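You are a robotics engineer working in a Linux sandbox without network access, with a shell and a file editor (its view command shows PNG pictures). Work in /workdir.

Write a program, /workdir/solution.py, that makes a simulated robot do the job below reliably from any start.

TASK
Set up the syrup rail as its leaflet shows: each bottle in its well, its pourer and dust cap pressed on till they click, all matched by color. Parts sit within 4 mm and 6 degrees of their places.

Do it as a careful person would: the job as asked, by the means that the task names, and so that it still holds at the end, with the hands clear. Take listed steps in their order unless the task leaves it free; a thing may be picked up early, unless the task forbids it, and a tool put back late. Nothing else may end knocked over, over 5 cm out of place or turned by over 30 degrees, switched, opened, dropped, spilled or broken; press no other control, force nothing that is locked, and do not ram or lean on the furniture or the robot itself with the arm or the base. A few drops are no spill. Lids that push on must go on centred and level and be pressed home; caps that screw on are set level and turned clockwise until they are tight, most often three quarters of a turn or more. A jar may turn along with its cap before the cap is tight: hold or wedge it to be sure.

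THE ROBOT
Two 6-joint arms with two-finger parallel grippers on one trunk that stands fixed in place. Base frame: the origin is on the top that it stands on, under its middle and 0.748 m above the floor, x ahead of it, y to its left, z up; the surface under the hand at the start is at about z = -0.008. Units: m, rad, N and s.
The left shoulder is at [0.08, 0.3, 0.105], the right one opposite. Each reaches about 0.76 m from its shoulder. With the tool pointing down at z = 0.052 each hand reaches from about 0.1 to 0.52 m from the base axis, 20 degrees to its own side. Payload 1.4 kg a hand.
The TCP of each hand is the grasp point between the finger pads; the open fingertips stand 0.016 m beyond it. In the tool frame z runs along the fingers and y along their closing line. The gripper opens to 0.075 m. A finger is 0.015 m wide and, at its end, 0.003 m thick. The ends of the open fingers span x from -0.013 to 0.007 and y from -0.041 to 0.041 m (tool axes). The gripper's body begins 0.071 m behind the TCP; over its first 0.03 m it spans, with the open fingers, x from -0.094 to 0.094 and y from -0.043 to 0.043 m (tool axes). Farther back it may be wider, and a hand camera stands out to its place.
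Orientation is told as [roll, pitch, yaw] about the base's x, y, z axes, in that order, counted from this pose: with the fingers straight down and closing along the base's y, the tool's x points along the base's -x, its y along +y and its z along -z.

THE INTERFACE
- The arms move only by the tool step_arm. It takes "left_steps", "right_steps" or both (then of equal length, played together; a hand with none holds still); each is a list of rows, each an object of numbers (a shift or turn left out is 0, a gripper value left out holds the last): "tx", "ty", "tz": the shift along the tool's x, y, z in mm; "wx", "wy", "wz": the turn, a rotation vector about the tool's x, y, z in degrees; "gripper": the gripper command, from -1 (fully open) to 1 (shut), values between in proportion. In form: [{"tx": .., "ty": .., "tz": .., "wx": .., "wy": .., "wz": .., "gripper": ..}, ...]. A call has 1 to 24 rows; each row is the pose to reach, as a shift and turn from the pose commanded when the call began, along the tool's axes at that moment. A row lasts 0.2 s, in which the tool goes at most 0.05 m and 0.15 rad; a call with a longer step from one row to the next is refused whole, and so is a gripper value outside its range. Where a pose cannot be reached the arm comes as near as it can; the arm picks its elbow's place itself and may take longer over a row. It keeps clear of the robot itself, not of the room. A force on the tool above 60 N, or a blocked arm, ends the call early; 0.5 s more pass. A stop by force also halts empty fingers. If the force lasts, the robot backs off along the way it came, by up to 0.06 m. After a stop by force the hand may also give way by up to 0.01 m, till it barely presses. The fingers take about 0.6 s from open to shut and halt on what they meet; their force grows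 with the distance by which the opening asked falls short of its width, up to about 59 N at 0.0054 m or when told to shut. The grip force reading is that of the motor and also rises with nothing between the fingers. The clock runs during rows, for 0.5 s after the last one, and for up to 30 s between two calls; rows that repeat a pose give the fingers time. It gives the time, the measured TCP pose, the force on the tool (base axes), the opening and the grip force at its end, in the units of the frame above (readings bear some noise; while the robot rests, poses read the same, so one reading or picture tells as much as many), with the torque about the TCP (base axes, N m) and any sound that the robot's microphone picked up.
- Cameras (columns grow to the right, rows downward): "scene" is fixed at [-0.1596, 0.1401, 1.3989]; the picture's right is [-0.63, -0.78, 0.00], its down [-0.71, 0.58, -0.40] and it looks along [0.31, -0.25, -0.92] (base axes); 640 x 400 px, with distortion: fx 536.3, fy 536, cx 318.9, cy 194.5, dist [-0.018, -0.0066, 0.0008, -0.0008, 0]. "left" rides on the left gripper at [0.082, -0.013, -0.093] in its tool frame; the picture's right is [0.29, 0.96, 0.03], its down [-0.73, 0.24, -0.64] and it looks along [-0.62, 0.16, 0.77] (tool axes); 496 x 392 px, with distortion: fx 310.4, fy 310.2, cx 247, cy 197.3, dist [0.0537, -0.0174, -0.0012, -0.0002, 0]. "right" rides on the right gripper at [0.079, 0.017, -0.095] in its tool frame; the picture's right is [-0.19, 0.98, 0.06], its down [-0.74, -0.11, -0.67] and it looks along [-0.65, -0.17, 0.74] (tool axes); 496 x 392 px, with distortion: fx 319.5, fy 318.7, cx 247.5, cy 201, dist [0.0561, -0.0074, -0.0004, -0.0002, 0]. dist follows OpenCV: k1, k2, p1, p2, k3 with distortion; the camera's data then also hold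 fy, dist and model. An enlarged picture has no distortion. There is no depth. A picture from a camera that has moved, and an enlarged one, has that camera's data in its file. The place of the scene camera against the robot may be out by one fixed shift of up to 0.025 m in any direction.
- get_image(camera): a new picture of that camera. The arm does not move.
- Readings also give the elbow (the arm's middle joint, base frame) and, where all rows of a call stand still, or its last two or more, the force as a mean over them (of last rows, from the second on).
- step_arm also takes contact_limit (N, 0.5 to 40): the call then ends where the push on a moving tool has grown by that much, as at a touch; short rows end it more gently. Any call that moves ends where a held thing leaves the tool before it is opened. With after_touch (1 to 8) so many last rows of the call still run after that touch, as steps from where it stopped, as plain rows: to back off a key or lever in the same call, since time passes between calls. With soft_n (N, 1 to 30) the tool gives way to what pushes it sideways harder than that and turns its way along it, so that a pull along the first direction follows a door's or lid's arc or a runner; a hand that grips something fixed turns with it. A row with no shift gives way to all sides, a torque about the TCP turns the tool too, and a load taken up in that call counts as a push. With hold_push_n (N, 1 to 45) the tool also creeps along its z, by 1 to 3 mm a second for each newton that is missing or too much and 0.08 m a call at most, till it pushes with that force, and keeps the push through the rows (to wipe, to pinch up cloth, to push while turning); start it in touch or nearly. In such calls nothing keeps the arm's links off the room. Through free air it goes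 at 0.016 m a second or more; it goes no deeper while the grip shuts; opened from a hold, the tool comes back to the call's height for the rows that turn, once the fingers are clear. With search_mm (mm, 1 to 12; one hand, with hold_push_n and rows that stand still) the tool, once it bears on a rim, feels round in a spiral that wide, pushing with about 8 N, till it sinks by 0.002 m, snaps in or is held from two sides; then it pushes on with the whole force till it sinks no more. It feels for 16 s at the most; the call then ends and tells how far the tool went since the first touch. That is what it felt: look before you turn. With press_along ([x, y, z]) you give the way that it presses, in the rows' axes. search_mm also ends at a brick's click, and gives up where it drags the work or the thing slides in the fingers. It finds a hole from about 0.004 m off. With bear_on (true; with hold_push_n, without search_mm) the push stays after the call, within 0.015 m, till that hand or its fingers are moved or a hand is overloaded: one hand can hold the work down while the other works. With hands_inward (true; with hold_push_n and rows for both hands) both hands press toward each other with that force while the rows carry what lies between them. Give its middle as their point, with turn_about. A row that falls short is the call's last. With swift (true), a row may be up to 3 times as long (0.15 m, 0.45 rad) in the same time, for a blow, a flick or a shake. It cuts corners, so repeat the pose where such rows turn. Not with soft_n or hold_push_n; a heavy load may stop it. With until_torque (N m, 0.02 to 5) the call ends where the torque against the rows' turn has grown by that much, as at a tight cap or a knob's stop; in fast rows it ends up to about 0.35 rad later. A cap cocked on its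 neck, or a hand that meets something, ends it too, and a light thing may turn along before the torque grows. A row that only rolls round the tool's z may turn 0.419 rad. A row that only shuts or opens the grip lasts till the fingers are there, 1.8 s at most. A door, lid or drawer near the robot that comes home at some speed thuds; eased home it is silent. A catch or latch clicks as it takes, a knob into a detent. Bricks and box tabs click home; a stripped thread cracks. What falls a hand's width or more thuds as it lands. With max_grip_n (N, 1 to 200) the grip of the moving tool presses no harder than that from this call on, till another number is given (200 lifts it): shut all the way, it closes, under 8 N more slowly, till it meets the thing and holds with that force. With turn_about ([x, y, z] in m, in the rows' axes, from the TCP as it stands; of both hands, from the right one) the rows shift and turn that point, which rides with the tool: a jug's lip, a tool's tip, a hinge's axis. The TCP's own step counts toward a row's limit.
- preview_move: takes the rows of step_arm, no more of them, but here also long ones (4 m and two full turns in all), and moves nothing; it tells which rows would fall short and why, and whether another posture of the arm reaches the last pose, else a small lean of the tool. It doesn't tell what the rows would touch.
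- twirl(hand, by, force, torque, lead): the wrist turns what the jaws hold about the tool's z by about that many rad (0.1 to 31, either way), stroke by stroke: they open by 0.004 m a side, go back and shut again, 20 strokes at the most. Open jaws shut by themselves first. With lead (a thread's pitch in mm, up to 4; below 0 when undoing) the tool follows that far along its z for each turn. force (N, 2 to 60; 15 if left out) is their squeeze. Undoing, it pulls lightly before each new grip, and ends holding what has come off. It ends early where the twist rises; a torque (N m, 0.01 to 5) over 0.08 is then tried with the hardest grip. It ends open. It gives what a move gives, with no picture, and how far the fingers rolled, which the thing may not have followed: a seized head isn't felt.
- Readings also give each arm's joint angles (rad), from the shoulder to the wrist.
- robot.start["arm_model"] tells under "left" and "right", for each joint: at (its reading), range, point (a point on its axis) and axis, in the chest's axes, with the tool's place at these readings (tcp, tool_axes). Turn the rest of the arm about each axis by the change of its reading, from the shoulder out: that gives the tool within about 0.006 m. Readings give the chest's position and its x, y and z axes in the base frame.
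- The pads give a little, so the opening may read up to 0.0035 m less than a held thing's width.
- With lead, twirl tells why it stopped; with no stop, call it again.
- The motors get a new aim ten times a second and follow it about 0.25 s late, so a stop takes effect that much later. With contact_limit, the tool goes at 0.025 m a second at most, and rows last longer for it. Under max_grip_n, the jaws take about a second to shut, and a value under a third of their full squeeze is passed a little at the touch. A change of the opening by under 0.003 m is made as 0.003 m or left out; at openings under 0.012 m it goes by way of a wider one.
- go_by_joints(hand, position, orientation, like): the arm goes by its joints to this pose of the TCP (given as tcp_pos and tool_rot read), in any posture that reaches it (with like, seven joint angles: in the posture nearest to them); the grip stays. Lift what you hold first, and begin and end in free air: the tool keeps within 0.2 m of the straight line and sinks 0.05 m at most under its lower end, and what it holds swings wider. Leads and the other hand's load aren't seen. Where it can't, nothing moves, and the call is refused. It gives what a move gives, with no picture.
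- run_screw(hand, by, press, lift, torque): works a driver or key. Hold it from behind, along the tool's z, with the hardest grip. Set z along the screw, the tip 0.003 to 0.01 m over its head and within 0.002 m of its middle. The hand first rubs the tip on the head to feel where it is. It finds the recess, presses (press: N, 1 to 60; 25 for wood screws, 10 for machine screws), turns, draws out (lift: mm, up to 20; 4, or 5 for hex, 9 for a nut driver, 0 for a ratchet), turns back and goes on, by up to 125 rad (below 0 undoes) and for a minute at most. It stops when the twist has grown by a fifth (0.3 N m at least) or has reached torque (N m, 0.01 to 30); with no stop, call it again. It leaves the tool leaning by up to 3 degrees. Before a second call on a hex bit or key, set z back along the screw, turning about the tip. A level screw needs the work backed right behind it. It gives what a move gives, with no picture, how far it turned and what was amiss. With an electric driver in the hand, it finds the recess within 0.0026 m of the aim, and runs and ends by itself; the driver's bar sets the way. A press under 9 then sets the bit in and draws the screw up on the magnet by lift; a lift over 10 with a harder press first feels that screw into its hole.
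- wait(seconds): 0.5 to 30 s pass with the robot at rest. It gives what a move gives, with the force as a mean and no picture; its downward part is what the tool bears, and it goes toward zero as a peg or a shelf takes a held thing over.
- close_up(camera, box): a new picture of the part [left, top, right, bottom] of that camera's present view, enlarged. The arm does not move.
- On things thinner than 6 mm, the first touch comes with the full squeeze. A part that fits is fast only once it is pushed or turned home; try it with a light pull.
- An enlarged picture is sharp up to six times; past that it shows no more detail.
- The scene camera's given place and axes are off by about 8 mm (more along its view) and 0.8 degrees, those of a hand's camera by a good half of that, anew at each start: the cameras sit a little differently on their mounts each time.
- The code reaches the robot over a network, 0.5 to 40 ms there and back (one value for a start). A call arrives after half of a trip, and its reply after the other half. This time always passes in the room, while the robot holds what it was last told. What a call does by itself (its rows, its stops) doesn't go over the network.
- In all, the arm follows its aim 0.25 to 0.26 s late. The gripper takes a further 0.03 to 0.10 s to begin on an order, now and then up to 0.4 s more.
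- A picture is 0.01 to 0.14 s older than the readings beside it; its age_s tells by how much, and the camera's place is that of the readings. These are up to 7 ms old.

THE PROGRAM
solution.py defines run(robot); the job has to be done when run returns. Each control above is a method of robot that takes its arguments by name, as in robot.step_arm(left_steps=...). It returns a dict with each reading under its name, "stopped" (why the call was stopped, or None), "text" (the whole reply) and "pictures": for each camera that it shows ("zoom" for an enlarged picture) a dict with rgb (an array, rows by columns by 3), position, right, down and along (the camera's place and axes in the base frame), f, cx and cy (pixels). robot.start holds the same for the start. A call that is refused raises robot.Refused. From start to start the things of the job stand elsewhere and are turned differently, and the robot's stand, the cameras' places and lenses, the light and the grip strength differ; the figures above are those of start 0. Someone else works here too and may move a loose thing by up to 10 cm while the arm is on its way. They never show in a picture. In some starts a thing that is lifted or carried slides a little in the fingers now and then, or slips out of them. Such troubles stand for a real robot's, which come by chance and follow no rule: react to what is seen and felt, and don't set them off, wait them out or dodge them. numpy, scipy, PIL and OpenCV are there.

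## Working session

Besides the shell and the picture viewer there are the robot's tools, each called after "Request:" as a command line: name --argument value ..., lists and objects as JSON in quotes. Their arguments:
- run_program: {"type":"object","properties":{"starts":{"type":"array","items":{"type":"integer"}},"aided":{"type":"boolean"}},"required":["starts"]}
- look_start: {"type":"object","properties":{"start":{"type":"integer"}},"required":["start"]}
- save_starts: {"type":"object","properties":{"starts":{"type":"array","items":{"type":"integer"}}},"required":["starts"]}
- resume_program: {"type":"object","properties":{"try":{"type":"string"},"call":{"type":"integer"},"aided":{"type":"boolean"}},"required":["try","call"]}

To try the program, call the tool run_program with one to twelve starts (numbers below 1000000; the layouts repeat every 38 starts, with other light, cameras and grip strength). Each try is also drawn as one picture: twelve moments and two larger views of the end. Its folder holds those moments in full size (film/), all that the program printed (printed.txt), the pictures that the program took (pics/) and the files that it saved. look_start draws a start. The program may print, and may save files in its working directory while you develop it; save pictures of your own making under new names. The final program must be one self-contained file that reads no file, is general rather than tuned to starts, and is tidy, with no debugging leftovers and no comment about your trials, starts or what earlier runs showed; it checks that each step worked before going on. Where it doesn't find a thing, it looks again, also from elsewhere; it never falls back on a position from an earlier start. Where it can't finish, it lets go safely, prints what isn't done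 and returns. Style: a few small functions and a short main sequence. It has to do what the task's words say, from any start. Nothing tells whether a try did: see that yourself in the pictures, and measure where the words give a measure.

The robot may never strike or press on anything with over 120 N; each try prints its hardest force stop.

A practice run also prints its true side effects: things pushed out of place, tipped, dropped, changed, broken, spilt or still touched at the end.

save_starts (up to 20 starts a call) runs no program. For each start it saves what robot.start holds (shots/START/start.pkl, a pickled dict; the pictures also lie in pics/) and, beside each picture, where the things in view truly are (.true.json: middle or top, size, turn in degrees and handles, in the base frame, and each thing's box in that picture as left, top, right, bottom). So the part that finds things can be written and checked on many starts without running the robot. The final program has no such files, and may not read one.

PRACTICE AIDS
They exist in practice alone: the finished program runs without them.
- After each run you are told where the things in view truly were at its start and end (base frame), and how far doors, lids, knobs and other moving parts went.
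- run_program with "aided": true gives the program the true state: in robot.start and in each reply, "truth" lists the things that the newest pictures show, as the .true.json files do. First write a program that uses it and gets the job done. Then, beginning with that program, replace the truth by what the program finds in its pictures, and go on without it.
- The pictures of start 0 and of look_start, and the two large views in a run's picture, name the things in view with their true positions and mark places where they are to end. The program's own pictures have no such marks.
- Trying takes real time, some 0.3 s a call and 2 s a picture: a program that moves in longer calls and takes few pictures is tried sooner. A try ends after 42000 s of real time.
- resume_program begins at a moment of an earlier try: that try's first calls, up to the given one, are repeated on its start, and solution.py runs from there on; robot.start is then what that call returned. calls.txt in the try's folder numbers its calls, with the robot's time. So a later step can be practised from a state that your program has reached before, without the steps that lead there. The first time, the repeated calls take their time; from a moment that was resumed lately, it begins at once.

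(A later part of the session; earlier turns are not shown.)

```bash
cd /workdir && cat src/see.py src/room.py
```

```text
# ---------------------------------------------------------------- recognising the parts

# Height of the middle of the coloured band, its radius, and the part's length.
BAND = {"bottle": (0.064, 0.024, 0.135), "pourer": (0.0252, 0.014, 0.067), "cap": (0.0155, 0.0072, 0.032)}
PATCH = {"bottle": 0.0023, "pourer": 0.00042, "cap": 0.00042}


def blobs(picture, colour):
    """Viewing ray and solid angle of each patch of a colour."""
    strength = cv2.GaussianBlur(tint(picture.rgb, colour), (0, 0), 1)
    contrast = cv2.morphologyEx(strength, cv2.MORPH_GRADIENT, np.ones((5, 5)))
    found = np.zeros((0, 3))
    for level in np.arange(0.2, 0.6, 0.05):
        mask = cv2.morphologyEx((strength > level).astype(np.uint8), cv2.MORPH_OPEN, np.ones((3, 3)))
        count, labels, stats, middles = cv2.connectedComponentsWithStats(mask)
        rim = mask > cv2.erode(mask, np.ones((3, 3)))
        crisp = np.bincount(labels[rim], np.minimum(contrast[rim], 0.2) - 0.1, count) > 0
        found = np.r_[found, np.c_[middles, stats[:, 4]][crisp]]
    rays = picture.rays(found[:, :2])
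    return rays, found[:, 2] * (rays @ picture.T[:3, 2]) ** 3 / picture.f ** 2


def resemblance(body, picture, middle):
    """How well the body's materials match those in the picture around a place."""
    eye = picture.T[:3, 3]
    grid = np.linspace(-0.65, 0.65, 26) * BAND[body.kind][2]
    points = carry(frame(middle, middle - eye), np.array([[x, y, 0] for x in grid for y in grid]))
    points = points[in_sight(picture, points)]
    if len(points) < 50:
        return 0.0
    like = likeness(sample(picture.rgb, picture.pixels(points[None])).astype(float), body.colour)[:, 0]
    found = body.hits(eye, unit(points - eye))[1]
    match = lambda mask, value: unit(mask - mask.mean()) @ unit(value - value.mean())
    second = {"bottle": GLASS, "pourer": BLACK, "cap": HOLE}[body.kind]
    return 0.7 * match(np.isin(found, (TINT, HOLE)), like[TINT]) + 0.3 * match(found == second, like[second])


def recognise(kind, colour, size, near, pictures):
    """The pose of a part whose coloured band is near a place, standing or lying, and how well it fits."""
    height, radius, length = BAND[kind]
    eyes, across = [near], [0.02 * np.eye(3)]
    for picture in pictures:
        eye = picture.T[:3, 3]
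        rays, spans = blobs(picture, colour)
        if len(rays):
            ray = rays[np.argmin(np.abs(np.log(spans * np.sum((near - eye) ** 2) / PATCH[kind]))
                                 + np.log(np.sum(np.cross(rays, near - eye) ** 2, 1) + 0.3 * PATCH[kind]))]
            eyes.append(eye), across.append(np.eye(3) - np.outer(ray, ray))

    def guess(axis):
        bulge = 0.8 * radius * (kind == "bottle") * unit(np.cross(axis, np.cross(eyes - near, axis)))
        place = np.linalg.solve(sum(across), np.einsum("nij,nj->i", across, eyes - bulge))
        return Body(kind, colour, frame(place - height * size * axis, axis), size)

    turns = np.arange(16) * np.pi / 8
    guesses = [guess(axis) for axis in unit(np.r_[[UP], np.c_[np.cos(turns), np.sin(turns), 0 * turns + 0.1 * (kind == "pourer")]])]
    middle = guesses[0].point(height)
    guesses[1:] = sorted(guesses[1:], key=lambda body: -sum(resemblance(body, p, middle) for p in pictures))
    reaches = np.sqrt(radius / 0.014) * np.array([0.005, 0.004, 0.003, 0.002, 0.0012, 0.0012])

    def refined(body):
        body, score = fit(body, pictures, reaches)
        stable = kind == "cap" or body.T[2, 2] > -0.8
        return body, stable * score * np.mean([resemblance(body, p, middle) for p in pictures])

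    best = max((refined(body) for body in guesses[:4]), key=lambda found: found[1])
    flipped = refined(best[0].at(best[0].T @ twist([0, 0, 2 * height * size, np.pi, 0, 0])))
    DEBUG['flip']=(best[1],flipped[1])
    return max(best, flipped, key=lambda found: found[1])


def sightings(pictures, colour, table, known):
    """Places on the table where the pictures agree on a patch of a colour, with its area, those pictures and how far they agree."""
    eyes, rays, spans, owner = [], [], [], []
    for i, picture in enumerate(pictures):
        eye = picture.T[:3, 3]
        ray, span = blobs(picture, colour)
        far = (table + 0.02 - eye[2]) / np.minimum(ray[:, 2], -0.01)
        good = (far < 0.9) & (np.abs(np.log(span * far ** 2 / 0.0007)) < 2.3) & in_sight(picture, eye + far[:, None] * ray, known)
        eyes += [eye] * good.sum()
        owner += [i] * good.sum()
        rays += list(ray[good])
        spans += list(span[good])
    if not rays:
        return []
    eyes, rays, spans, owner = map(np.array, (eyes, rays, spans, owner))
    places = np.concatenate([eyes + (table + z - eyes[:, 2:]) / rays[:, 2:] * rays for z in (0.014, 0.005, 0.024, 0.035, 0.05, 0.062, 0.075)])
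    ways = places[:, None] - eyes
    areas = spans * (ways ** 2).sum(-1)
    near = np.exp(-(np.cross(ways, rays) ** 2).sum(-1) / (0.007 ** 2 + 0.15 * areas))
    visible = np.array([in_sight(picture, places, known) for picture in pictures]).T
    found = []
    for _ in range(8):
        votes = np.array([(near * (owner == i)).max(1) for i in range(len(pictures))]).T
        best = np.argmax((votes - 0.3 * visible).sum(1))
        witnesses = [p for p, vote in zip(pictures, votes[best]) if vote > 0.2]
        if not witnesses:
            break
        witnesses.sort(key=lambda p: -np.linalg.norm((p.T[:3, 3] - places[best]) * [1.5, 1.5, 1]))
        used = near[best] > 0.15
        agreement = votes[best].sum() / (1 + np.maximum(votes[best], visible[best]).sum())
        found.append((places[best], np.percentile(areas[best, used], 80), witnesses[-3:], agreement))
        near[:, used] = 0
    return found


def find_parts(pictures, kinds, colour, table, size, known=()):
    """The best match for each of some kinds of part of one colour, no two in the same place and none on a known part."""
    known = [part.swollen() for part in known]
    matches = []
    for place, area, witnesses, agreement in sightings(pictures, colour, table, known):
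        for kind in (kind for kind in kinds if 0.15 < area / PATCH[kind] < 2.5):
            body, score = recognise(kind, colour, size, place, witnesses)
            body.score = score * agreement
            if score > 0.05 and body.lowest()[2] > table - 0.025:
                matches.append((score * agreement, body, place))
    parts, taken = {}, []
    for _, body, place in sorted(matches, key=lambda match: -match[0]):
        if body.kind not in parts and all(np.linalg.norm(place - other) > 0.017 for other in taken):
            parts[body.kind] = body
            taken.append(place)
    DEBUG.setdefault("m", []).extend(matches)
    return list(parts.values())


# ---------------------------------------------------------------- recognising the rail and the board

CELL = 0.002
GROUND = np.stack(np.meshgrid(np.arange(-0.08, 0.76, CELL), np.arange(-0.88, 0.8, CELL), [0.0]), -1)[:, :, 0]


def from_above(picture, z):
    """The picture laid out on a level plane, and a mask of where it shows that plane."""
    seen = sight_mask(picture, GROUND + z * UP) * (unit(picture.T[:3, 3] - z * UP - GROUND)[..., 2] > 0.45)
    return sample(picture.rgb, picture.pixels(GROUND + z * UP)).astype(np.float32), seen


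def find_row(kind, pictures, table, size):
    """The rail or the pourer board, by its row of four round openings, and how well it fits."""
    holes, radius, top = {"rail": (WELLS, 0.0246, 0.045), "board": (RINGS, 0.0088, 0.028)}[kind]
    around = np.add.outer(1j * np.arange(-18, 19), np.arange(-18, 19)) * CELL
    ring = np.exp(-((np.abs(around) - radius * size) / 0.003) ** 2 + 2j * np.angle(around))
    total, count = 0.0, 0.7
    for picture in pictures:
        rgb, seen = from_above(picture, table + top * size)
        light = np.log(rgb.sum(-1) + 40)
        slope = cv2.Sobel(light, -1, 1, 0) + 1j * cv2.Sobel(light, -1, 0, 1)
        field = seen * slope ** 2 / (np.abs(slope) ** 2 + 0.3)
        roundness = cv2.filter2D(field.real, -1, ring.real) + cv2.filter2D(field.imag, -1, ring.imag)
        total, count = total + cv2.dilate(roundness, np.ones((7, 7))) * seen, count + seen
    votes = cv2.GaussianBlur(total / count, (0, 0), 2)
    peaks = np.argwhere(votes == cv2.dilate(votes, np.ones((15, 15))))
    peaks = peaks[np.argsort(-votes[tuple(peaks.T)])[:30]]
    pitch = (holes[1][0] - holes[0][0]) * size / 1000
    rows = np.array([a + np.outer(np.arange(4) - i, b - a) / (j - i) for a, b in itertools.combinations(peaks, 2)
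                     for i, j in itertools.combinations(range(4), 2) if abs(np.linalg.norm(b - a) * CELL / (j - i) / pitch - 1) < 0.13])
    if not len(rows):
        return None, 0.0
    found = []
    best = sample(GROUND, rows[np.argsort(-np.sqrt(sample(votes, rows[..., ::-1]).clip(0)).sum(1))[:3], ::3, ::-1])
    for ends in np.r_[best, best[:, ::-1]]:
        T = frame(ends.mean(0) + table * UP, UP, ends[1] - ends[0]) @ twist([0, -holes[0][1] * size / 1000, 0, 0, 0, 0])
        views = sorted(pictures, key=lambda p: in_sight(p, np.linspace(*ends, 8) + (table + top) * UP).sum()
                       / np.linalg.norm(p.T[:3, 3] - ends.mean(0)))[-4:]
        found.append(fit(Body(kind, None, T, size), views, (0.012, 0.01, 0.008, 0.005, 0.003, 0.003),
                         (0.02, 0.02, 0.02, 0.005, 0.005, 0.2, 0.05 * (kind == "rail")), play=0.003))
    return max(found, key=lambda match: match[1])


def label_patch(rail, well, side):
    """Points (1, n, 3) on the rail's flank where the label of a well would be."""
    x, z = np.meshgrid(WELLS[well][0] + np.arange(-24, 25, 3), np.arange(20, 38, 3))
    return carry(rail.T, np.c_[x.ravel(), np.full(x.size, 42 * side), z.ravel()] * rail.size / 1000)[None]


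def read_labels(rail, pictures):
    """The colours of the wells in their order along the rail, or None if its labels were not seen well."""
    votes = np.zeros((2, 4, 4))
    for picture, side, well in itertools.product(pictures, (0, 1), range(4)):
        patch = label_patch(rail, well, 2 * side - 1)
        if unit(picture.T[:3, 3] - patch[0, 0]) @ rail.T[:3, 1] * (2 * side - 1) > 0.15 and in_sight(picture, patch[0]).all():
            on, above = (sample(picture.rgb, picture.pixels(patch + lift * UP)) for lift in (0, 0.04))
            seen = [np.percentile(tint(on, colour), 60) - np.percentile(tint(above, colour), 60) for colour in COLOURS]
            votes[side, well] = np.maximum(votes[side, well], np.clip(seen, 0, 0.3))
    ranking = sorted((votes[:, range(4), order].sum(1).max(), order) for order in itertools.permutations(range(4)))
    log("labels", ranking[-2:])
    return [COLOURS[i] for i in ranking[-1][1]] if ranking[-1][0] > max(0.55, ranking[-2][0] + 0.12) else None


def find_heaps(pictures, table, things):
    """Solids over the large patches of cloth on the table."""
    views = [from_above(picture, table + 0.02) for picture in pictures]
    share = sum((tint(rgb, "green") > 0.05) * seen for rgb, seen in views) / (sum(seen for _, seen in views) + 0.1)
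    for thing in things:
        share[np.linalg.norm(GROUND[..., :2] - thing.point(0.05)[:2], axis=-1) < 0.07] = 0
    mask = cv2.morphologyEx((cv2.blur(share, (9, 9)) > 0.7).astype(np.uint8), cv2.MORPH_OPEN, np.ones((29, 29)))
    heaps = []
    for outline in cv2.findContours(mask, cv2.RETR_EXTERNAL, cv2.CHAIN_APPROX_SIMPLE)[0]:
        columns, rows = cv2.approxPolyDP(cv2.convexHull(outline), 4, True)[:, 0].T
        foot = GROUND[rows, columns] + table * UP
        heaps.append(Hull(np.r_[foot, foot + 0.05 * UP, 0.7 * foot + 0.3 * foot.mean(0) + 0.15 * UP]))
    return heaps


def clutter(pictures, table):
    """For each cell of the ground, its distance from anything but bare table."""
    views = [from_above(picture, table) for picture in pictures]
    odd = 0.0
    for rgb, seen in views:
        shade = cv2.GaussianBlur(np.log(rgb + 25), (0, 0), 1)
        edge = np.linalg.norm(cv2.morphologyEx(shade, cv2.MORPH_GRADIENT, np.ones((3, 3))), axis=-1)
        odd = odd + cv2.dilate(((edge > 0.22) * seen).astype(np.uint8), np.ones((5, 5)))
    count = sum(seen for _, seen in views)
    _, labels, stats, _ = cv2.connectedComponentsWithStats((odd < 0.4 * count).astype(np.uint8))
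    return cv2.distanceTransform((labels > 0).astype(np.uint8), cv2.DIST_L2, 3) * CELL


# ---------------------------------------------------------------- the room as far as it is known

LEAFLET_LEAN = 0.54
# Height above the rail's foot of each part's lower end when it is home, and of the opening that it enters.
SEAT = {"bottle": 0.012, "pourer": 0.1283, "cap": 0.1693}
MOUTH = {"bottle": 0.045, "pourer": 0.147, "cap": 0.195}


class Room:
    """The arms, and where the things stand. Until it has been looked over, all that lies low counts as filled."""

    def __init__(self, robot):
        self.table, self.surveyed, self.bare, self.worktop = 0.0, False, None, None
        self.leaflet = Hull([[x, y, z] for y in (-0.55, 0.55) for x, z in ((0.39, 0), (0.54, 0.26), (0.95, 0.26), (0.95, 0))])
        self.things, self.heaps, self.order, self.placed, self.done = {}, [], None, set(), set()
        self.arms = {name: Arm(robot, name, self) for name in SIDE}

    def fixtures(self):
        """The robot's post and feet, the leaflet and the cloth."""
        feet = [Solid(np.eye(4), [0.06, y, 0], [0.04, 0.1, 0.022]) for y in (-0.3, 0.3)] + [Solid(np.eye(4), [0, 0, 0], [0.055, 0.04])]
        return feet + [rod(np.zeros(3), np.array([-0.1, 0, 0.6]), 0.06), self.leaflet] + self.heaps

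    def solids(self, arm, skip=()):
        solids = [Solid(np.eye(4), [0, 0, self.table - 1.003], [3, 3, 1])] + self.fixtures()
        if not self.surveyed and "unknown" not in skip:
            solids.append(Solid(np.eye(4), [0.6, 0, 0], [0.52, 1.5, 0.15 if len(self.done) <= len(COLOURS) else 0.2]))
        others = [a for a in self.arms.values() if a is not arm] + [t for name, t in self.things.items() if name not in skip]
        return solids + [solid for other in others for solid in other.solids()]

    def rail_block(self):
        return Hull([self.things["rail"].point(z, x, y) for x in (-0.15, 0.15) for y in (-0.046, 0.046) for z in (-0.01, 0.045)])

    def seat(self, kind, colour):
        """A part as it is to stand in the rail."""
        rail = self.things["rail"]
        return Body(kind, colour, pose(rail.T[:3, :3], rail.point(SEAT[kind], WELLS[self.order.index(colour)][0] / 1000)), rail.size)

    def put(self, thing):
        """Note where a thing is; what stands in the rail goes with it."""
        self.things[thing.name] = thing
        if thing.kind == "rail":
            for kind, colour in self.placed:
                self.put(self.seat(kind, colour))

    def work_with(self, arm):
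        """Have any other arm out of the way."""
        for other in self.arms.values():
            if other is not arm and np.abs(other.q - PARK).max() > 0.15:
                other.go(PARK)

    def level(self, thing):
        """Take the table's height from a thing that was just seen resting on it or on the board."""
        foot = thing.T[:3, 3] if thing.kind == "rail" else thing.lowest()
        board = self.things.get("board")
        on_board = board and (np.abs(carry(np.linalg.inv(board.T), foot[None])[0, :2]) < np.array([0.12, 0.1]) * board.size).all()
        table = foot[2] - (0.008 * board.size if on_board else 0)
        if abs(table - self.things["rail"].T[2, 3]) < 0.018:
            self.table = table
            if board:
                board.T[2, 3] = table - 0.002


def tour(arm, postures):
    """Pictures from all postures that can be reached, nearest first."""
    pictures, postures = [], list(postures)
    while postures:
        try:
            arm.go(postures.pop(int(np.argmin([np.abs(q - arm.q).max() for q in postures]))))
        except Trouble:
            continue
        arm.rest(0.8)
        pictures.append(arm.look(margin=0.005))
    arm.go(PARK)
    return pictures


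def raise_arms(room):
    for arm in room.arms.values():
        lifted = shifted(arm.T @ twist([0, 0, 0, 0, -0.3, 0]), [-0.01, 0, 0.09])
        arm.play(arm.paced(np.linspace(arm.q, arm.solve(lifted)[0], 20), 0.15), 0.0)
    for arm in room.arms.values():
        arm.go(PARK)


def leaflet_views(arm, sheet, count):
    """Pictures of the leaflet from postures that differ as much as they can."""
    q, ways, _ = map(np.concatenate, zip(*(arm.viewpoints(sheet[None, :3, 3], 0.22, 0.55) for _ in range(3))))
    q = q[np.argsort(-unit(ways) @ sheet[:3, 2])[:max(count, (unit(ways) @ sheet[:3, 2] > 0.6).sum())]]
    chosen = [0]
    while len(chosen) < count:
        chosen.append(np.argmax(np.linalg.norm((q[:, None] - q[chosen]) * [1, 1, 1, 1, 1, 0.5], axis=-1).min(1)))
    return tour(arm, q[chosen])


def learn_arms(room):
    """Find the leaflet, calibrate both arms on its print, and note the space that it takes."""
    sheet_at = lambda y: frame([0.54, y, 0.12], [-np.cos(LEAFLET_LEAN), 0, np.sin(LEAFLET_LEAN)], [0, -1, 0])
    pictures = [p for arm in room.arms.values() for p in leaflet_views(arm, sheet_at(0.12 * SIDE[arm.name]), 3)]
    for count in (13, 8, 8):
        features = [print_features(p, sheet_at(0.15 * SIDE[p.hand])) for p in pictures]
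        places = np.concatenate([[[0, 0, 0.1]]] + [f[2] for f in features if f])
        sheet = sheet_at(np.median(places[(places[:, 2] > 0.04) & (places[:, 2] < 0.26), 1]))
        log("leaflet y", sheet[1, 3])
        pictures += [p for arm in room.arms.values() for p in leaflet_views(arm, sheet, count)]
        try:
            printed = calibrate(pictures, sheet, room.arms)
        except Trouble:
            continue
        normal = np.linalg.svd(printed - printed.mean(0), full_matrices=False)[2][2]
        stand = frame(printed.mean(0), UP, normal * np.sign(normal[0]))
        low, high = np.percentile(carry(np.linalg.inv(stand), printed), [0.2, 99.8], axis=0)
        foot, top, lean = -stand[2, 3] - 0.01, high[2] + 0.018, np.tan(np.arcsin(abs(normal[2])))
        outline = ((foot * lean, foot), (top * lean, top), (top * lean + 0.035, foot))
        room.leaflet = Hull(carry(stand, np.array([[x, y, z] for y in (low[1] - 0.016, high[1] + 0.016) for x, z in outline])))
        return
    raise Trouble("the arms could not be calibrated on the leaflet")


def sweep(room):
    """Pictures that show each place within reach a few times."""
    pictures = []
    cells = GROUND[::20, ::20].reshape(-1, 3) + (room.table + 0.02) * UP
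    for arm in room.arms.values():
        arm.set_grip(0.075)
        reach = np.linalg.norm(cells - [0.06, 0.3 * SIDE[arm.name], 0], axis=1)
        own = cells[(cells[:, 1] * SIDE[arm.name] > -0.1) & (cells[:, 0] > -0.02) & (reach > 0.09) & (reach < 0.6)]
        q = np.concatenate([arm.viewpoints(cell[None], 0.3, 0.45)[0][:40] for cell in RANDOM.permutation(own)[:12]])
        eyes = (chain(arm.name, q)[0] @ arm.mount)[:, None, :3, 3]
        shown = arm.sees(q, own) & arm.sees(q, own + 0.06 * UP) & np.array([~room.leaflet.hides(eye[0], own) for eye in eyes])
        shown &= (np.linalg.norm(eyes - own, axis=-1) < 0.55) & (unit(eyes - own)[..., 2] > 0.55)
        need, chosen = np.ones(len(own)), []
        for _ in range(10):
            chosen.append(np.argmax(shown @ need))
            need[shown[chosen[-1]]] *= 0.35
            shown[np.linalg.norm(eyes[:, 0] - eyes[chosen[-1], 0], axis=1) < 0.04] = False
        pictures += tour(arm, q[chosen])
    return [picture.without(room.leaflet) for picture in pictures]


def flank_views(room):
    """Pictures of both flanks of the rail, as square as the cameras can get."""
    rail, pictures = room.things["rail"], []
    for arm in room.arms.values():
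        postures = []
        for side in (-1, 1):
            points = np.array([rail.point(0.03, x / 1000, 0.045 * side) for x, _ in WELLS])
            q, ways, share = arm.viewpoints(points, 0.25, 0.45, skip=("unknown", "rail"))
            postures.append(q[np.argmax(share * np.minimum(unit(ways) @ rail.T[:3, 1] * side, 0.6))])
        pictures += tour(arm, postures)
    return pictures


def loose_parts(room, pictures, colour):
    """The parts of one colour that the pictures show outside the rail."""
    rail = room.things["rail"]
    pictures = [picture.without(room.rail_block()) for picture in pictures]
    placed, parts = [room.seat(kind, colour) for kind in BAND if (kind, colour) in room.placed], []
    for kinds in (["bottle"], ["pourer", "cap"]):
        kinds = [kind for kind in kinds if (kind, colour) not in room.placed]
        parts += find_parts(pictures, kinds, colour, room.table, rail.size, placed + parts)
    return parts


def find_rail(room, pictures):
    """Note the rail and the order of its colours; later on it is known by the bottles that stand in it, too."""
    known = room.things.get("rail")
    rail, score = find_row("rail", pictures, room.table, known.size if known else 1.0)
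    log("rail", score, rail and (rail.T[:3, 3], rail.size))
    bottles = [bottle for kind, colour in room.placed if kind == "bottle"
               for bottle in find_parts(pictures, [kind], colour, room.table, known.size) if bottle.upright]
    if len(bottles) < 2 and score < 0.3 - 0.1 * len(bottles):
        raise Trouble("the rail was not found")
    if not known:
        room.put(rail)
        room.table = rail.T[2, 3]
        room.order = read_labels(rail, pictures) or read_labels(rail, pictures + flank_views(room))
        if not room.order:
            del room.things["rail"]
            raise Trouble("the rail's labels could not be read")
    elif bottles:
        x = np.array([WELLS[room.order.index(bottle.colour)][0] for bottle in bottles]) * known.size / 1000
        feet = np.array([bottle.point(0.064) for bottle in bottles]) * [1, 1, 0] + known.T[2, 3] * UP
        along = unit((x - x.mean()) @ feet if len(x) > 1 else rail.T[:3, 0] * x[0] * ((feet[0] - rail.T[:3, 3]) @ rail.T[:3, 0]))
        room.put(known.at(frame(feet.mean(0) - x.mean() * along, UP, along)))
    else:
        room.put(known.at(frame(rail.T[:3, 3], UP, rail.T[:3, 0] * (rail.T[:3, 0] @ known.T[:3, 0]))))


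def survey(room):
    """Look the table over, again if anything is missing, and note the rail, the board, the loose parts and the cloth."""
    room.surveyed, pictures = False, []
    for sweeps_left in (2, 1, 0):
        pictures += sweep(room)
        DEBUG["sweep"] = pictures
        try:
            find_rail(room, pictures)
        except Trouble:
            if sweeps_left:
                continue
            raise
        parts = [part for colour in COLOURS for part in loose_parts(room, pictures, colour)]
        log("found", *[f"{p.colour[0]}{p.kind[0]}{p.score:.2f}" for p in parts])
        if len(parts) + len(room.placed) == len(BAND) * len(COLOURS):
            break
    rail = room.things["rail"]
    board, score = find_row("board", pictures, rail.T[2, 3], rail.size)
    room.things, room.table = {}, rail.T[2, 3]
    for thing in [rail] + [board] * int(score > 0.2) + parts:
        room.put(thing)
    room.heaps = find_heaps(pictures, room.table, [t for t in room.things.values() if t.colour == "green"])
    room.bare, room.surveyed = clutter(pictures, room.table), True
    spots = [thing.T[:2, 3] for thing in room.things.values()] + [(0.06, -0.3), (0.06, 0.3)]
    room.worktop = room.worktop or Hull([[x, y, z] for x, y in spots for z in (-1, 1)])
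```

```bash
cd /workdir && cat src/plan.py src/debug.py
```

```text
# ---------------------------------------------------------------- choosing grips

# Where the pads take a part: height on it, its width there, depth of its axis behind the fingertips, how bad that is,
# and whether it will do for seating the part.
Hold = namedtuple("Hold", "height width depth cost seats")
HOLDS = {"bottle": (Hold(0.076, 0.048, 0.017, 0.0, True), Hold(0.084, 0.048, 0.010, 0.6, True), Hold(0.060, 0.048, 0.014, 0.4, True),
                    Hold(0.125, 0.025, 0.008, 2.0, True), Hold(0.025, 0.048, 0.012, 2.0, False)),
         "pourer": (Hold(0.0285, 0.028, 0.009, 0.0, True), Hold(0.0270, 0.028, 0.005, 1.2, True), Hold(0.035, 0.028, 0.009, 1.0, True),
                    Hold(0.054, 0.0066, 0.005, 1.0, False), Hold(0.008, 0.017, 0.004, 1.0, False)),
         "cap": (Hold(0.018, 0.0144, 0.0055, 0.0, True), Hold(0.018, 0.0144, 0.004, 1.0, True), Hold(0.008, 0.0144, 0.004, 1.5, False))}
STAND_OFF = {"bottle": 0.06, "pourer": 0.045, "cap": 0.035}
PLAY = 0.006
# A ring of the board is as wide as the collar of the pourer in it, so the fingertips keep above this height.
ABOVE_RING = 0.0218
# Angles between the fingers and the part's way down; above 0 the hand's camera is on the part's lower side.
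TILTS = np.radians(np.arange(-130, 141, 5))
TURNS = twist(np.outer(np.radians(np.arange(0, 360, 10)), [0, 0, 0, 0, 0, 1]))
Move = namedtuple("Move", "cost arm hold start end goal")


def opening(part, hold):
    return hold.width * part.size + 2 * PLAY


def back_off(T, by):
    return shifted(T, -by * T[..., :3, 2])


def grips(part, hold):
    """The part's pose in the tool's frame for each tilt, and whether it then stays clear of the palm and the camera."""
    down = np.c_[np.sin(TILTS), 0 * TILTS, np.cos(TILTS)]
    pad = np.array([0.001, 0, 0.016]) - hold.depth * np.array([0.38, 0, 0.92])
    poses = frame(pad + hold.height * part.size * down, -down, [0, 1, 0])
    balls = hand_balls(opening(part, hold), frame([0.08, 0, -0.094], [-0.64, 0, 0.76]))
    return poses, np.array([min((s.distance(balls[:, :3]) - balls[:, 3]).min() for s in part.at(T).solids()) > 0.004 for T in poses])


def reach(arm, part, held, fits, width, lift):
    """For each pose in the hand, the cost and the tool's pose of the best way to close in on a part and to lift it."""
    T = frame(part.T[:3, 3], part.T[:3, 2], [0.01, 0, 1]) @ TURNS @ np.linalg.inv(held)[:, None]
    back = -STAND_OFF[part.kind] * T[..., :3, 2]
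    q, margin = arm.solve(shifted(T, np.stack([0 * back, 0.4 * back, back, 0 * back + lift * UP])))
    margin = margin.min(0)
    good = fits[:, None] & (margin > 0.04) & (np.ptp(q, axis=0).max(-1) < 0.7) & (np.abs(T[..., 2, 1]) < 0.55)
    gaps = np.full(q.shape[:3], -1.0)
    if good.any():
        gaps[:, good] = [arm.clearance(one[good], width, skip=(part.name,)) for one in q]
    cost = (((0.007 - gaps.min(0)) / 0.003).clip(0) ** 2 + ((0.02 - gaps[2:].min(0)) / 0.012).clip(0) ** 2 - 15 * gaps.min(0).clip(0, 0.02)
            + ((0.2 - margin) / 0.12).clip(0) ** 2 + strain(q).max(0) + (T[..., 2, 1] / 0.3) ** 2 + 0.3)
    cost[gaps.min(0) < -0.005] = np.inf
    return cost.min(1), T[np.arange(len(held)), cost.argmin(1)]


def headroom(part, seated):
    """How far above its place a part is carried."""
    return (MOUTH[part.kind] - SEAT[part.kind]) * part.size + 0.018 if seated else 0.04


def options(room, part, seated=False):
    """`reach` for each arm and hold; at the seat, the tilt has to suit aiming and pressing."""
    suits = ((TILTS - 0.25) / 1.2) ** 2 if part.kind == "bottle" else np.where(TILTS > 0.3, np.abs((TILTS - 0.75) / 0.55) ** 3, np.inf)
    found = {}
    for arm, hold in itertools.product(room.arms.values(), HOLDS[part.kind]):
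        held, fits = grips(part, hold)
        if part.kind == "pourer" and part.upright and not seated:
            tips = carry(np.linalg.inv(held), np.array([[x, 0, FINGER[0, 0]] for x in FINGER[0, 1:3]]))
            fits &= tips[..., 2].min(1) > ABOVE_RING * part.size
        cost, T = reach(arm, part, held, fits & (hold.seats or not seated), opening(part, hold), headroom(part, seated))
        found[arm, hold] = cost + (suits if seated else 0), T
    return found


def best_move(starts, ends, goal):
    """The cheapest grip that suits both ends of a move."""
    moves = []
    for (arm, hold), (cost, T) in starts.items():
        total = hold.cost + cost + ends[arm, hold][0]
        i = total.argmin()
        moves.append(Move(total[i], arm, hold, T[i], ends[arm, hold][1][i], goal))
    return min(moves, key=lambda move: move.cost)


def resting_places(room, part, arms, count):
    """The part set down on bare table, in places that these arms reach with ease, with its foot toward the last of them."""
    length = BAND[part.kind][2] * part.size
    spots, bare = GROUND[::5, ::5].reshape(-1, 3) + (room.table + 0.02) * UP, room.bare[::5, ::5].ravel()
    solids = room.fixtures() + [s for name, t in room.things.items() if name != part.name for s in t.solids()]
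    space = np.min([bare] + [solid.distance(spots) for solid in solids], 0) - length / 2
    ways = [np.array([0.06, 0.3 * SIDE[arm.name]]) - spots[:, :2] for arm in arms]
    cost = sum(((np.linalg.norm(way, axis=1) - 0.31) / 0.1) ** 2 for way in ways) + ((0.04 - space) / 0.015).clip(0) ** 2
    cost += ((0.15 - spots[:, 0]) / 0.04).clip(0) ** 2 + (room.worktop.distance(spots) / 0.03).clip(0) ** 2
    for n in range(count):
        i = np.argmin(cost + RANDOM.uniform(0, 1, len(cost)))
        cost += np.linalg.norm(spots - spots[i], axis=1) < 0.04
        yaw = np.arctan2(-ways[-1][i, 1], -ways[-1][i, 0]) + RANDOM.uniform(-1.5, 1.5)
        axis = UP if part.kind == "bottle" and n % 2 else np.array([np.cos(yaw), np.sin(yaw), 0])
        laid = part.at(frame(spots[i] - axis * length / 2, axis))
        tight = ((0.03 - space[i] - 0.3 * length * axis[2]) / 0.012).clip(0) ** 2
        yield laid.at(shifted(laid.T, (room.table - laid.lowest()[2]) * UP)), tight


def plan(room, part):
    """The next move of a part: to its seat, or else to a place where it can be taken better."""
    seat = room.seat(part.kind, part.colour)
    starts, ends = options(room, part), options(room, seat, seated=True)
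    moves = [best_move(starts, ends, None)]
    arms = [min(side, key=lambda key: side[key][0].min())[0] for side in (starts, ends)]
    least = sum(min(cost.min() + hold.cost for (_, hold), (cost, _) in side.items()) for side in (starts, ends))
    if moves[0].cost > least + 3.5:
        for laid, tight in resting_places(room, part, arms, 10):
            stop = options(room, laid)
            first = best_move(starts, stop, laid)
            moves.append(first._replace(cost=first.cost + best_move(stop, ends, None).cost + tight + 1))
    return min(moves, key=lambda move: move.cost)


def firmest(arm, T):
    """The hardest push down from a pose, before the motors' aims lie too far ahead of the tool or in the arm itself."""
    q, forces = arm.solve(T)[0], np.arange(12.0, 43)
    aims = q - np.outer(forces, jacobian(arm.name, q)[2] / STIFFNESS)
    steps = np.linalg.inv(T) @ chain(arm.name, aims)[0]
    aims -= arm.zero_error
    good = (np.linalg.norm(steps[:, :3, 3], axis=1) < 0.205) & (Rot.from_matrix(steps[:, :3, :3]).magnitude() < 0.68)
    good &= ((aims > Q_LOW) & (aims < Q_HIGH)).all(1) & (arm.own_clearance(aims, hand_balls(0.03, arm.mount)[:-3]) > 0)
    return forces[np.argmin(np.r_[good[1:], False])]


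def plan_press(room, part):
    """The grip that can press hardest on a part which stands in its seat."""
    moves = [Move(cost + hold.cost + (42 - firmest(arm, T)) / 3, arm, hold, T, T, None)
             for arm in room.arms.values() for hold in HOLDS[part.kind] if hold.seats
             for cost, T in zip(*reach(arm, part, *grips(part, hold), opening(part, hold), 0.0)) if cost < np.inf]
    return min(moves, key=lambda move: move.cost, default=Move(np.inf, *[None] * 5))


def choose(room, planner, part):
    """The best move that the robot agrees to."""
    for _ in range(8):
        move = planner(room, part)
        if move.cost == np.inf:
            break
        room.work_with(move.arm)
        if all(move.arm.allows(back_off(T, by)) for T in (move.start, move.end) for by in (0, STAND_OFF[part.kind])):
            log_move(move, part)
            return move
        log("not allowed", move.arm.shunned[-1])
    raise Trouble(f"the {part.name} cannot be reached")


def placing(arm, goal, seated):
    """The cost and the tool's pose of the best way to have the held part at a goal."""
    cost, T = reach(arm, goal, arm.held.T[None], np.array([True]), arm.width + 2 * PLAY + 0.002, headroom(goal, seated))
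    return cost[0], T[0]


import pickle, time
np.set_printoptions(precision=3, suppress=True, linewidth=200)
DEBUG = {"shots": []}
def log(*a):
    r = DEBUG.get("room")
    t = max(x.reply["time_s"] for x in r.arms.values()) if r else 0
    print("%5.0f" % t, *[round(float(x), 3) if isinstance(x, (float, np.floating)) else x for x in a], flush=True)
def plain(x):
    if isinstance(x, (Picture, Body, Hull, Solid, Room, Arm)):
        return {"@": type(x).__name__, **{k: plain(v) for k, v in x.__dict__.items() if k not in ("robot", "room")}}
    if isinstance(x, dict): return {k: plain(v) for k, v in x.items()}
    if isinstance(x, (list, tuple)): return [plain(v) for v in x]
    return x
def revive(x):
    if isinstance(x, dict) and "@" in x:
        o = globals()[x["@"]].__new__(globals()[x["@"]]); o.__dict__.update({k: revive(v) for k, v in x.items() if k != "@"})
        if x["@"] == "Room":
            for a in o.arms.values(): a.room = o
        return o
    if isinstance(x, dict): return {k: revive(v) for k, v in x.items()}
    if isinstance(x, list): return [revive(v) for v in x]
    return x
def keep(name, x): pickle.dump(plain(x), open(name + ".pkl", "wb"))
def fetch(path): return revive(pickle.load(open(path, "rb")))
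TRUTH = {}
NAMES = {'mint': 'green', 'grenadine': 'red', 'honey': 'yellow', 'curacao': 'blue'}
def short(n):
    w = n.split()
    return {"syrup rail": "rail", "pourer board": "board"}.get(n) or NAMES.get(w[0], w[0]) + " " + w[-1]
class Spy:
    def __init__(s, robot): s.r = robot; s.n = 0
    def __getattr__(s, k):
        f = getattr(s.r, k)
        if not callable(f) or isinstance(f, type): return f
        def call(**a):
            r = f(**a); s.n += 1
            for t in r.get("truth") or []: TRUTH[short(t["name"])] = t
            for line in r["text"].splitlines():
                if k in ("step_arm", "wait", "go_by_joints") and not line.startswith(("left_", "right_", "time_s", "chest", "left joints allow", "right joints allow", "head pan")): log("   TEXT", line[:250])
            return r
        return call
_init = Room.__init__
def _spy_init(self, robot): DEBUG["spy"] = Spy(robot); _init(self, DEBUG["spy"])
Room.__init__ = _spy_init
def middle_of(b): return b.point(BAND[b.kind][2] / 2 if b.kind in BAND else 0.0225)
def show(tag, pictures, before, found, score):
    if "spy" not in DEBUG: return
    n = DEBUG["spy"].n; t = TRUTH.get(found.name)
    log(f"[{n}]", tag, found.name, "%.2f" % score, "moved", ((middle_of(found) - middle_of(before)) * 1000).round(1), "%.1f°" % np.degrees(np.arccos(min(1, before.T[:3, 2] @ found.T[:3, 2]))),
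        *(("err", ((middle_of(found) - t["centre"]) * 1000).round(1)) if t else ()))
    keep(f"s{n:04d}_{tag}", dict(pictures=pictures, before=before, found=found, score=score, truth=dict(TRUTH)))
def gap(arm):
    if not TRUTH: return ""
    arm.robot.get_image(camera=arm.name)
    h = arm.held; room = DEBUG["room"]; t = TRUTH[h.name]
    if h.kind == "bottle":
        r = TRUTH["rail"]; a = np.radians(r["yaw"])
        at = np.array(r["centre"]) + h.size * (np.array([np.cos(a), np.sin(a), 0]) * WELLS[COLOURS.index(h.colour)][0] / 1000 - 0.0225 * UP)
    else:
        k = BELOW[h.kind]; at = TRUTH[f"{h.colour} {k}"]["centre"] - (SEAT[k] + BAND[k][2] / 2) * h.size * UP
    d = (t["centre"] - at - (SEAT[h.kind] + BAND[h.kind][2] / 2) * h.size * UP) * 1000
    return f"true(fwd,left,up) {(d @ frame(UP, UP, arm.T[:3, 2] - arm.T[:3, 0])[:3, :3]).round(1)} tilt {t['tilt']}"
def log_move(move, part):
    G = np.linalg.inv(move.start) @ part.T; n = DEBUG["spy"].n
    log(f"[{n}] MOVE", part.name, move.arm.name, "cost %.1f" % move.cost, "tilt %.0f" % np.degrees(np.arctan2(-G[0, 2], -G[2, 2])), move.hold[:3:2], "up" if part.T[2, 2] > .8 else "lying", "-> " + (str(move.goal.T[:3, 3]) if move.goal else "seat"))
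    keep(f"room{n:04d}", DEBUG["room"])
    if DEBUG.get("sweep"): keep(f"sweep{n:04d}", DEBUG.pop("sweep"))
def finish(room):
    if DEBUG.get("sweep"): keep("sweep9999", DEBUG.pop("sweep")); keep("room9999", room)
    log("END done", len(room.done), "calls", DEBUG["spy"].n, "cpu", time.process_time()); print(" " * 3000)
def attach(robot, path):
    room = DEBUG["room"] = fetch(path); DEBUG["spy"] = Spy(robot); room.done = {tuple(d) for d in room.done}
    for a in room.arms.values():
        a.robot = DEBUG["spy"]; a.__dict__.setdefault("refused", []); a.note(robot.wait(seconds=0.5)); a.reset_command()
    return room
```

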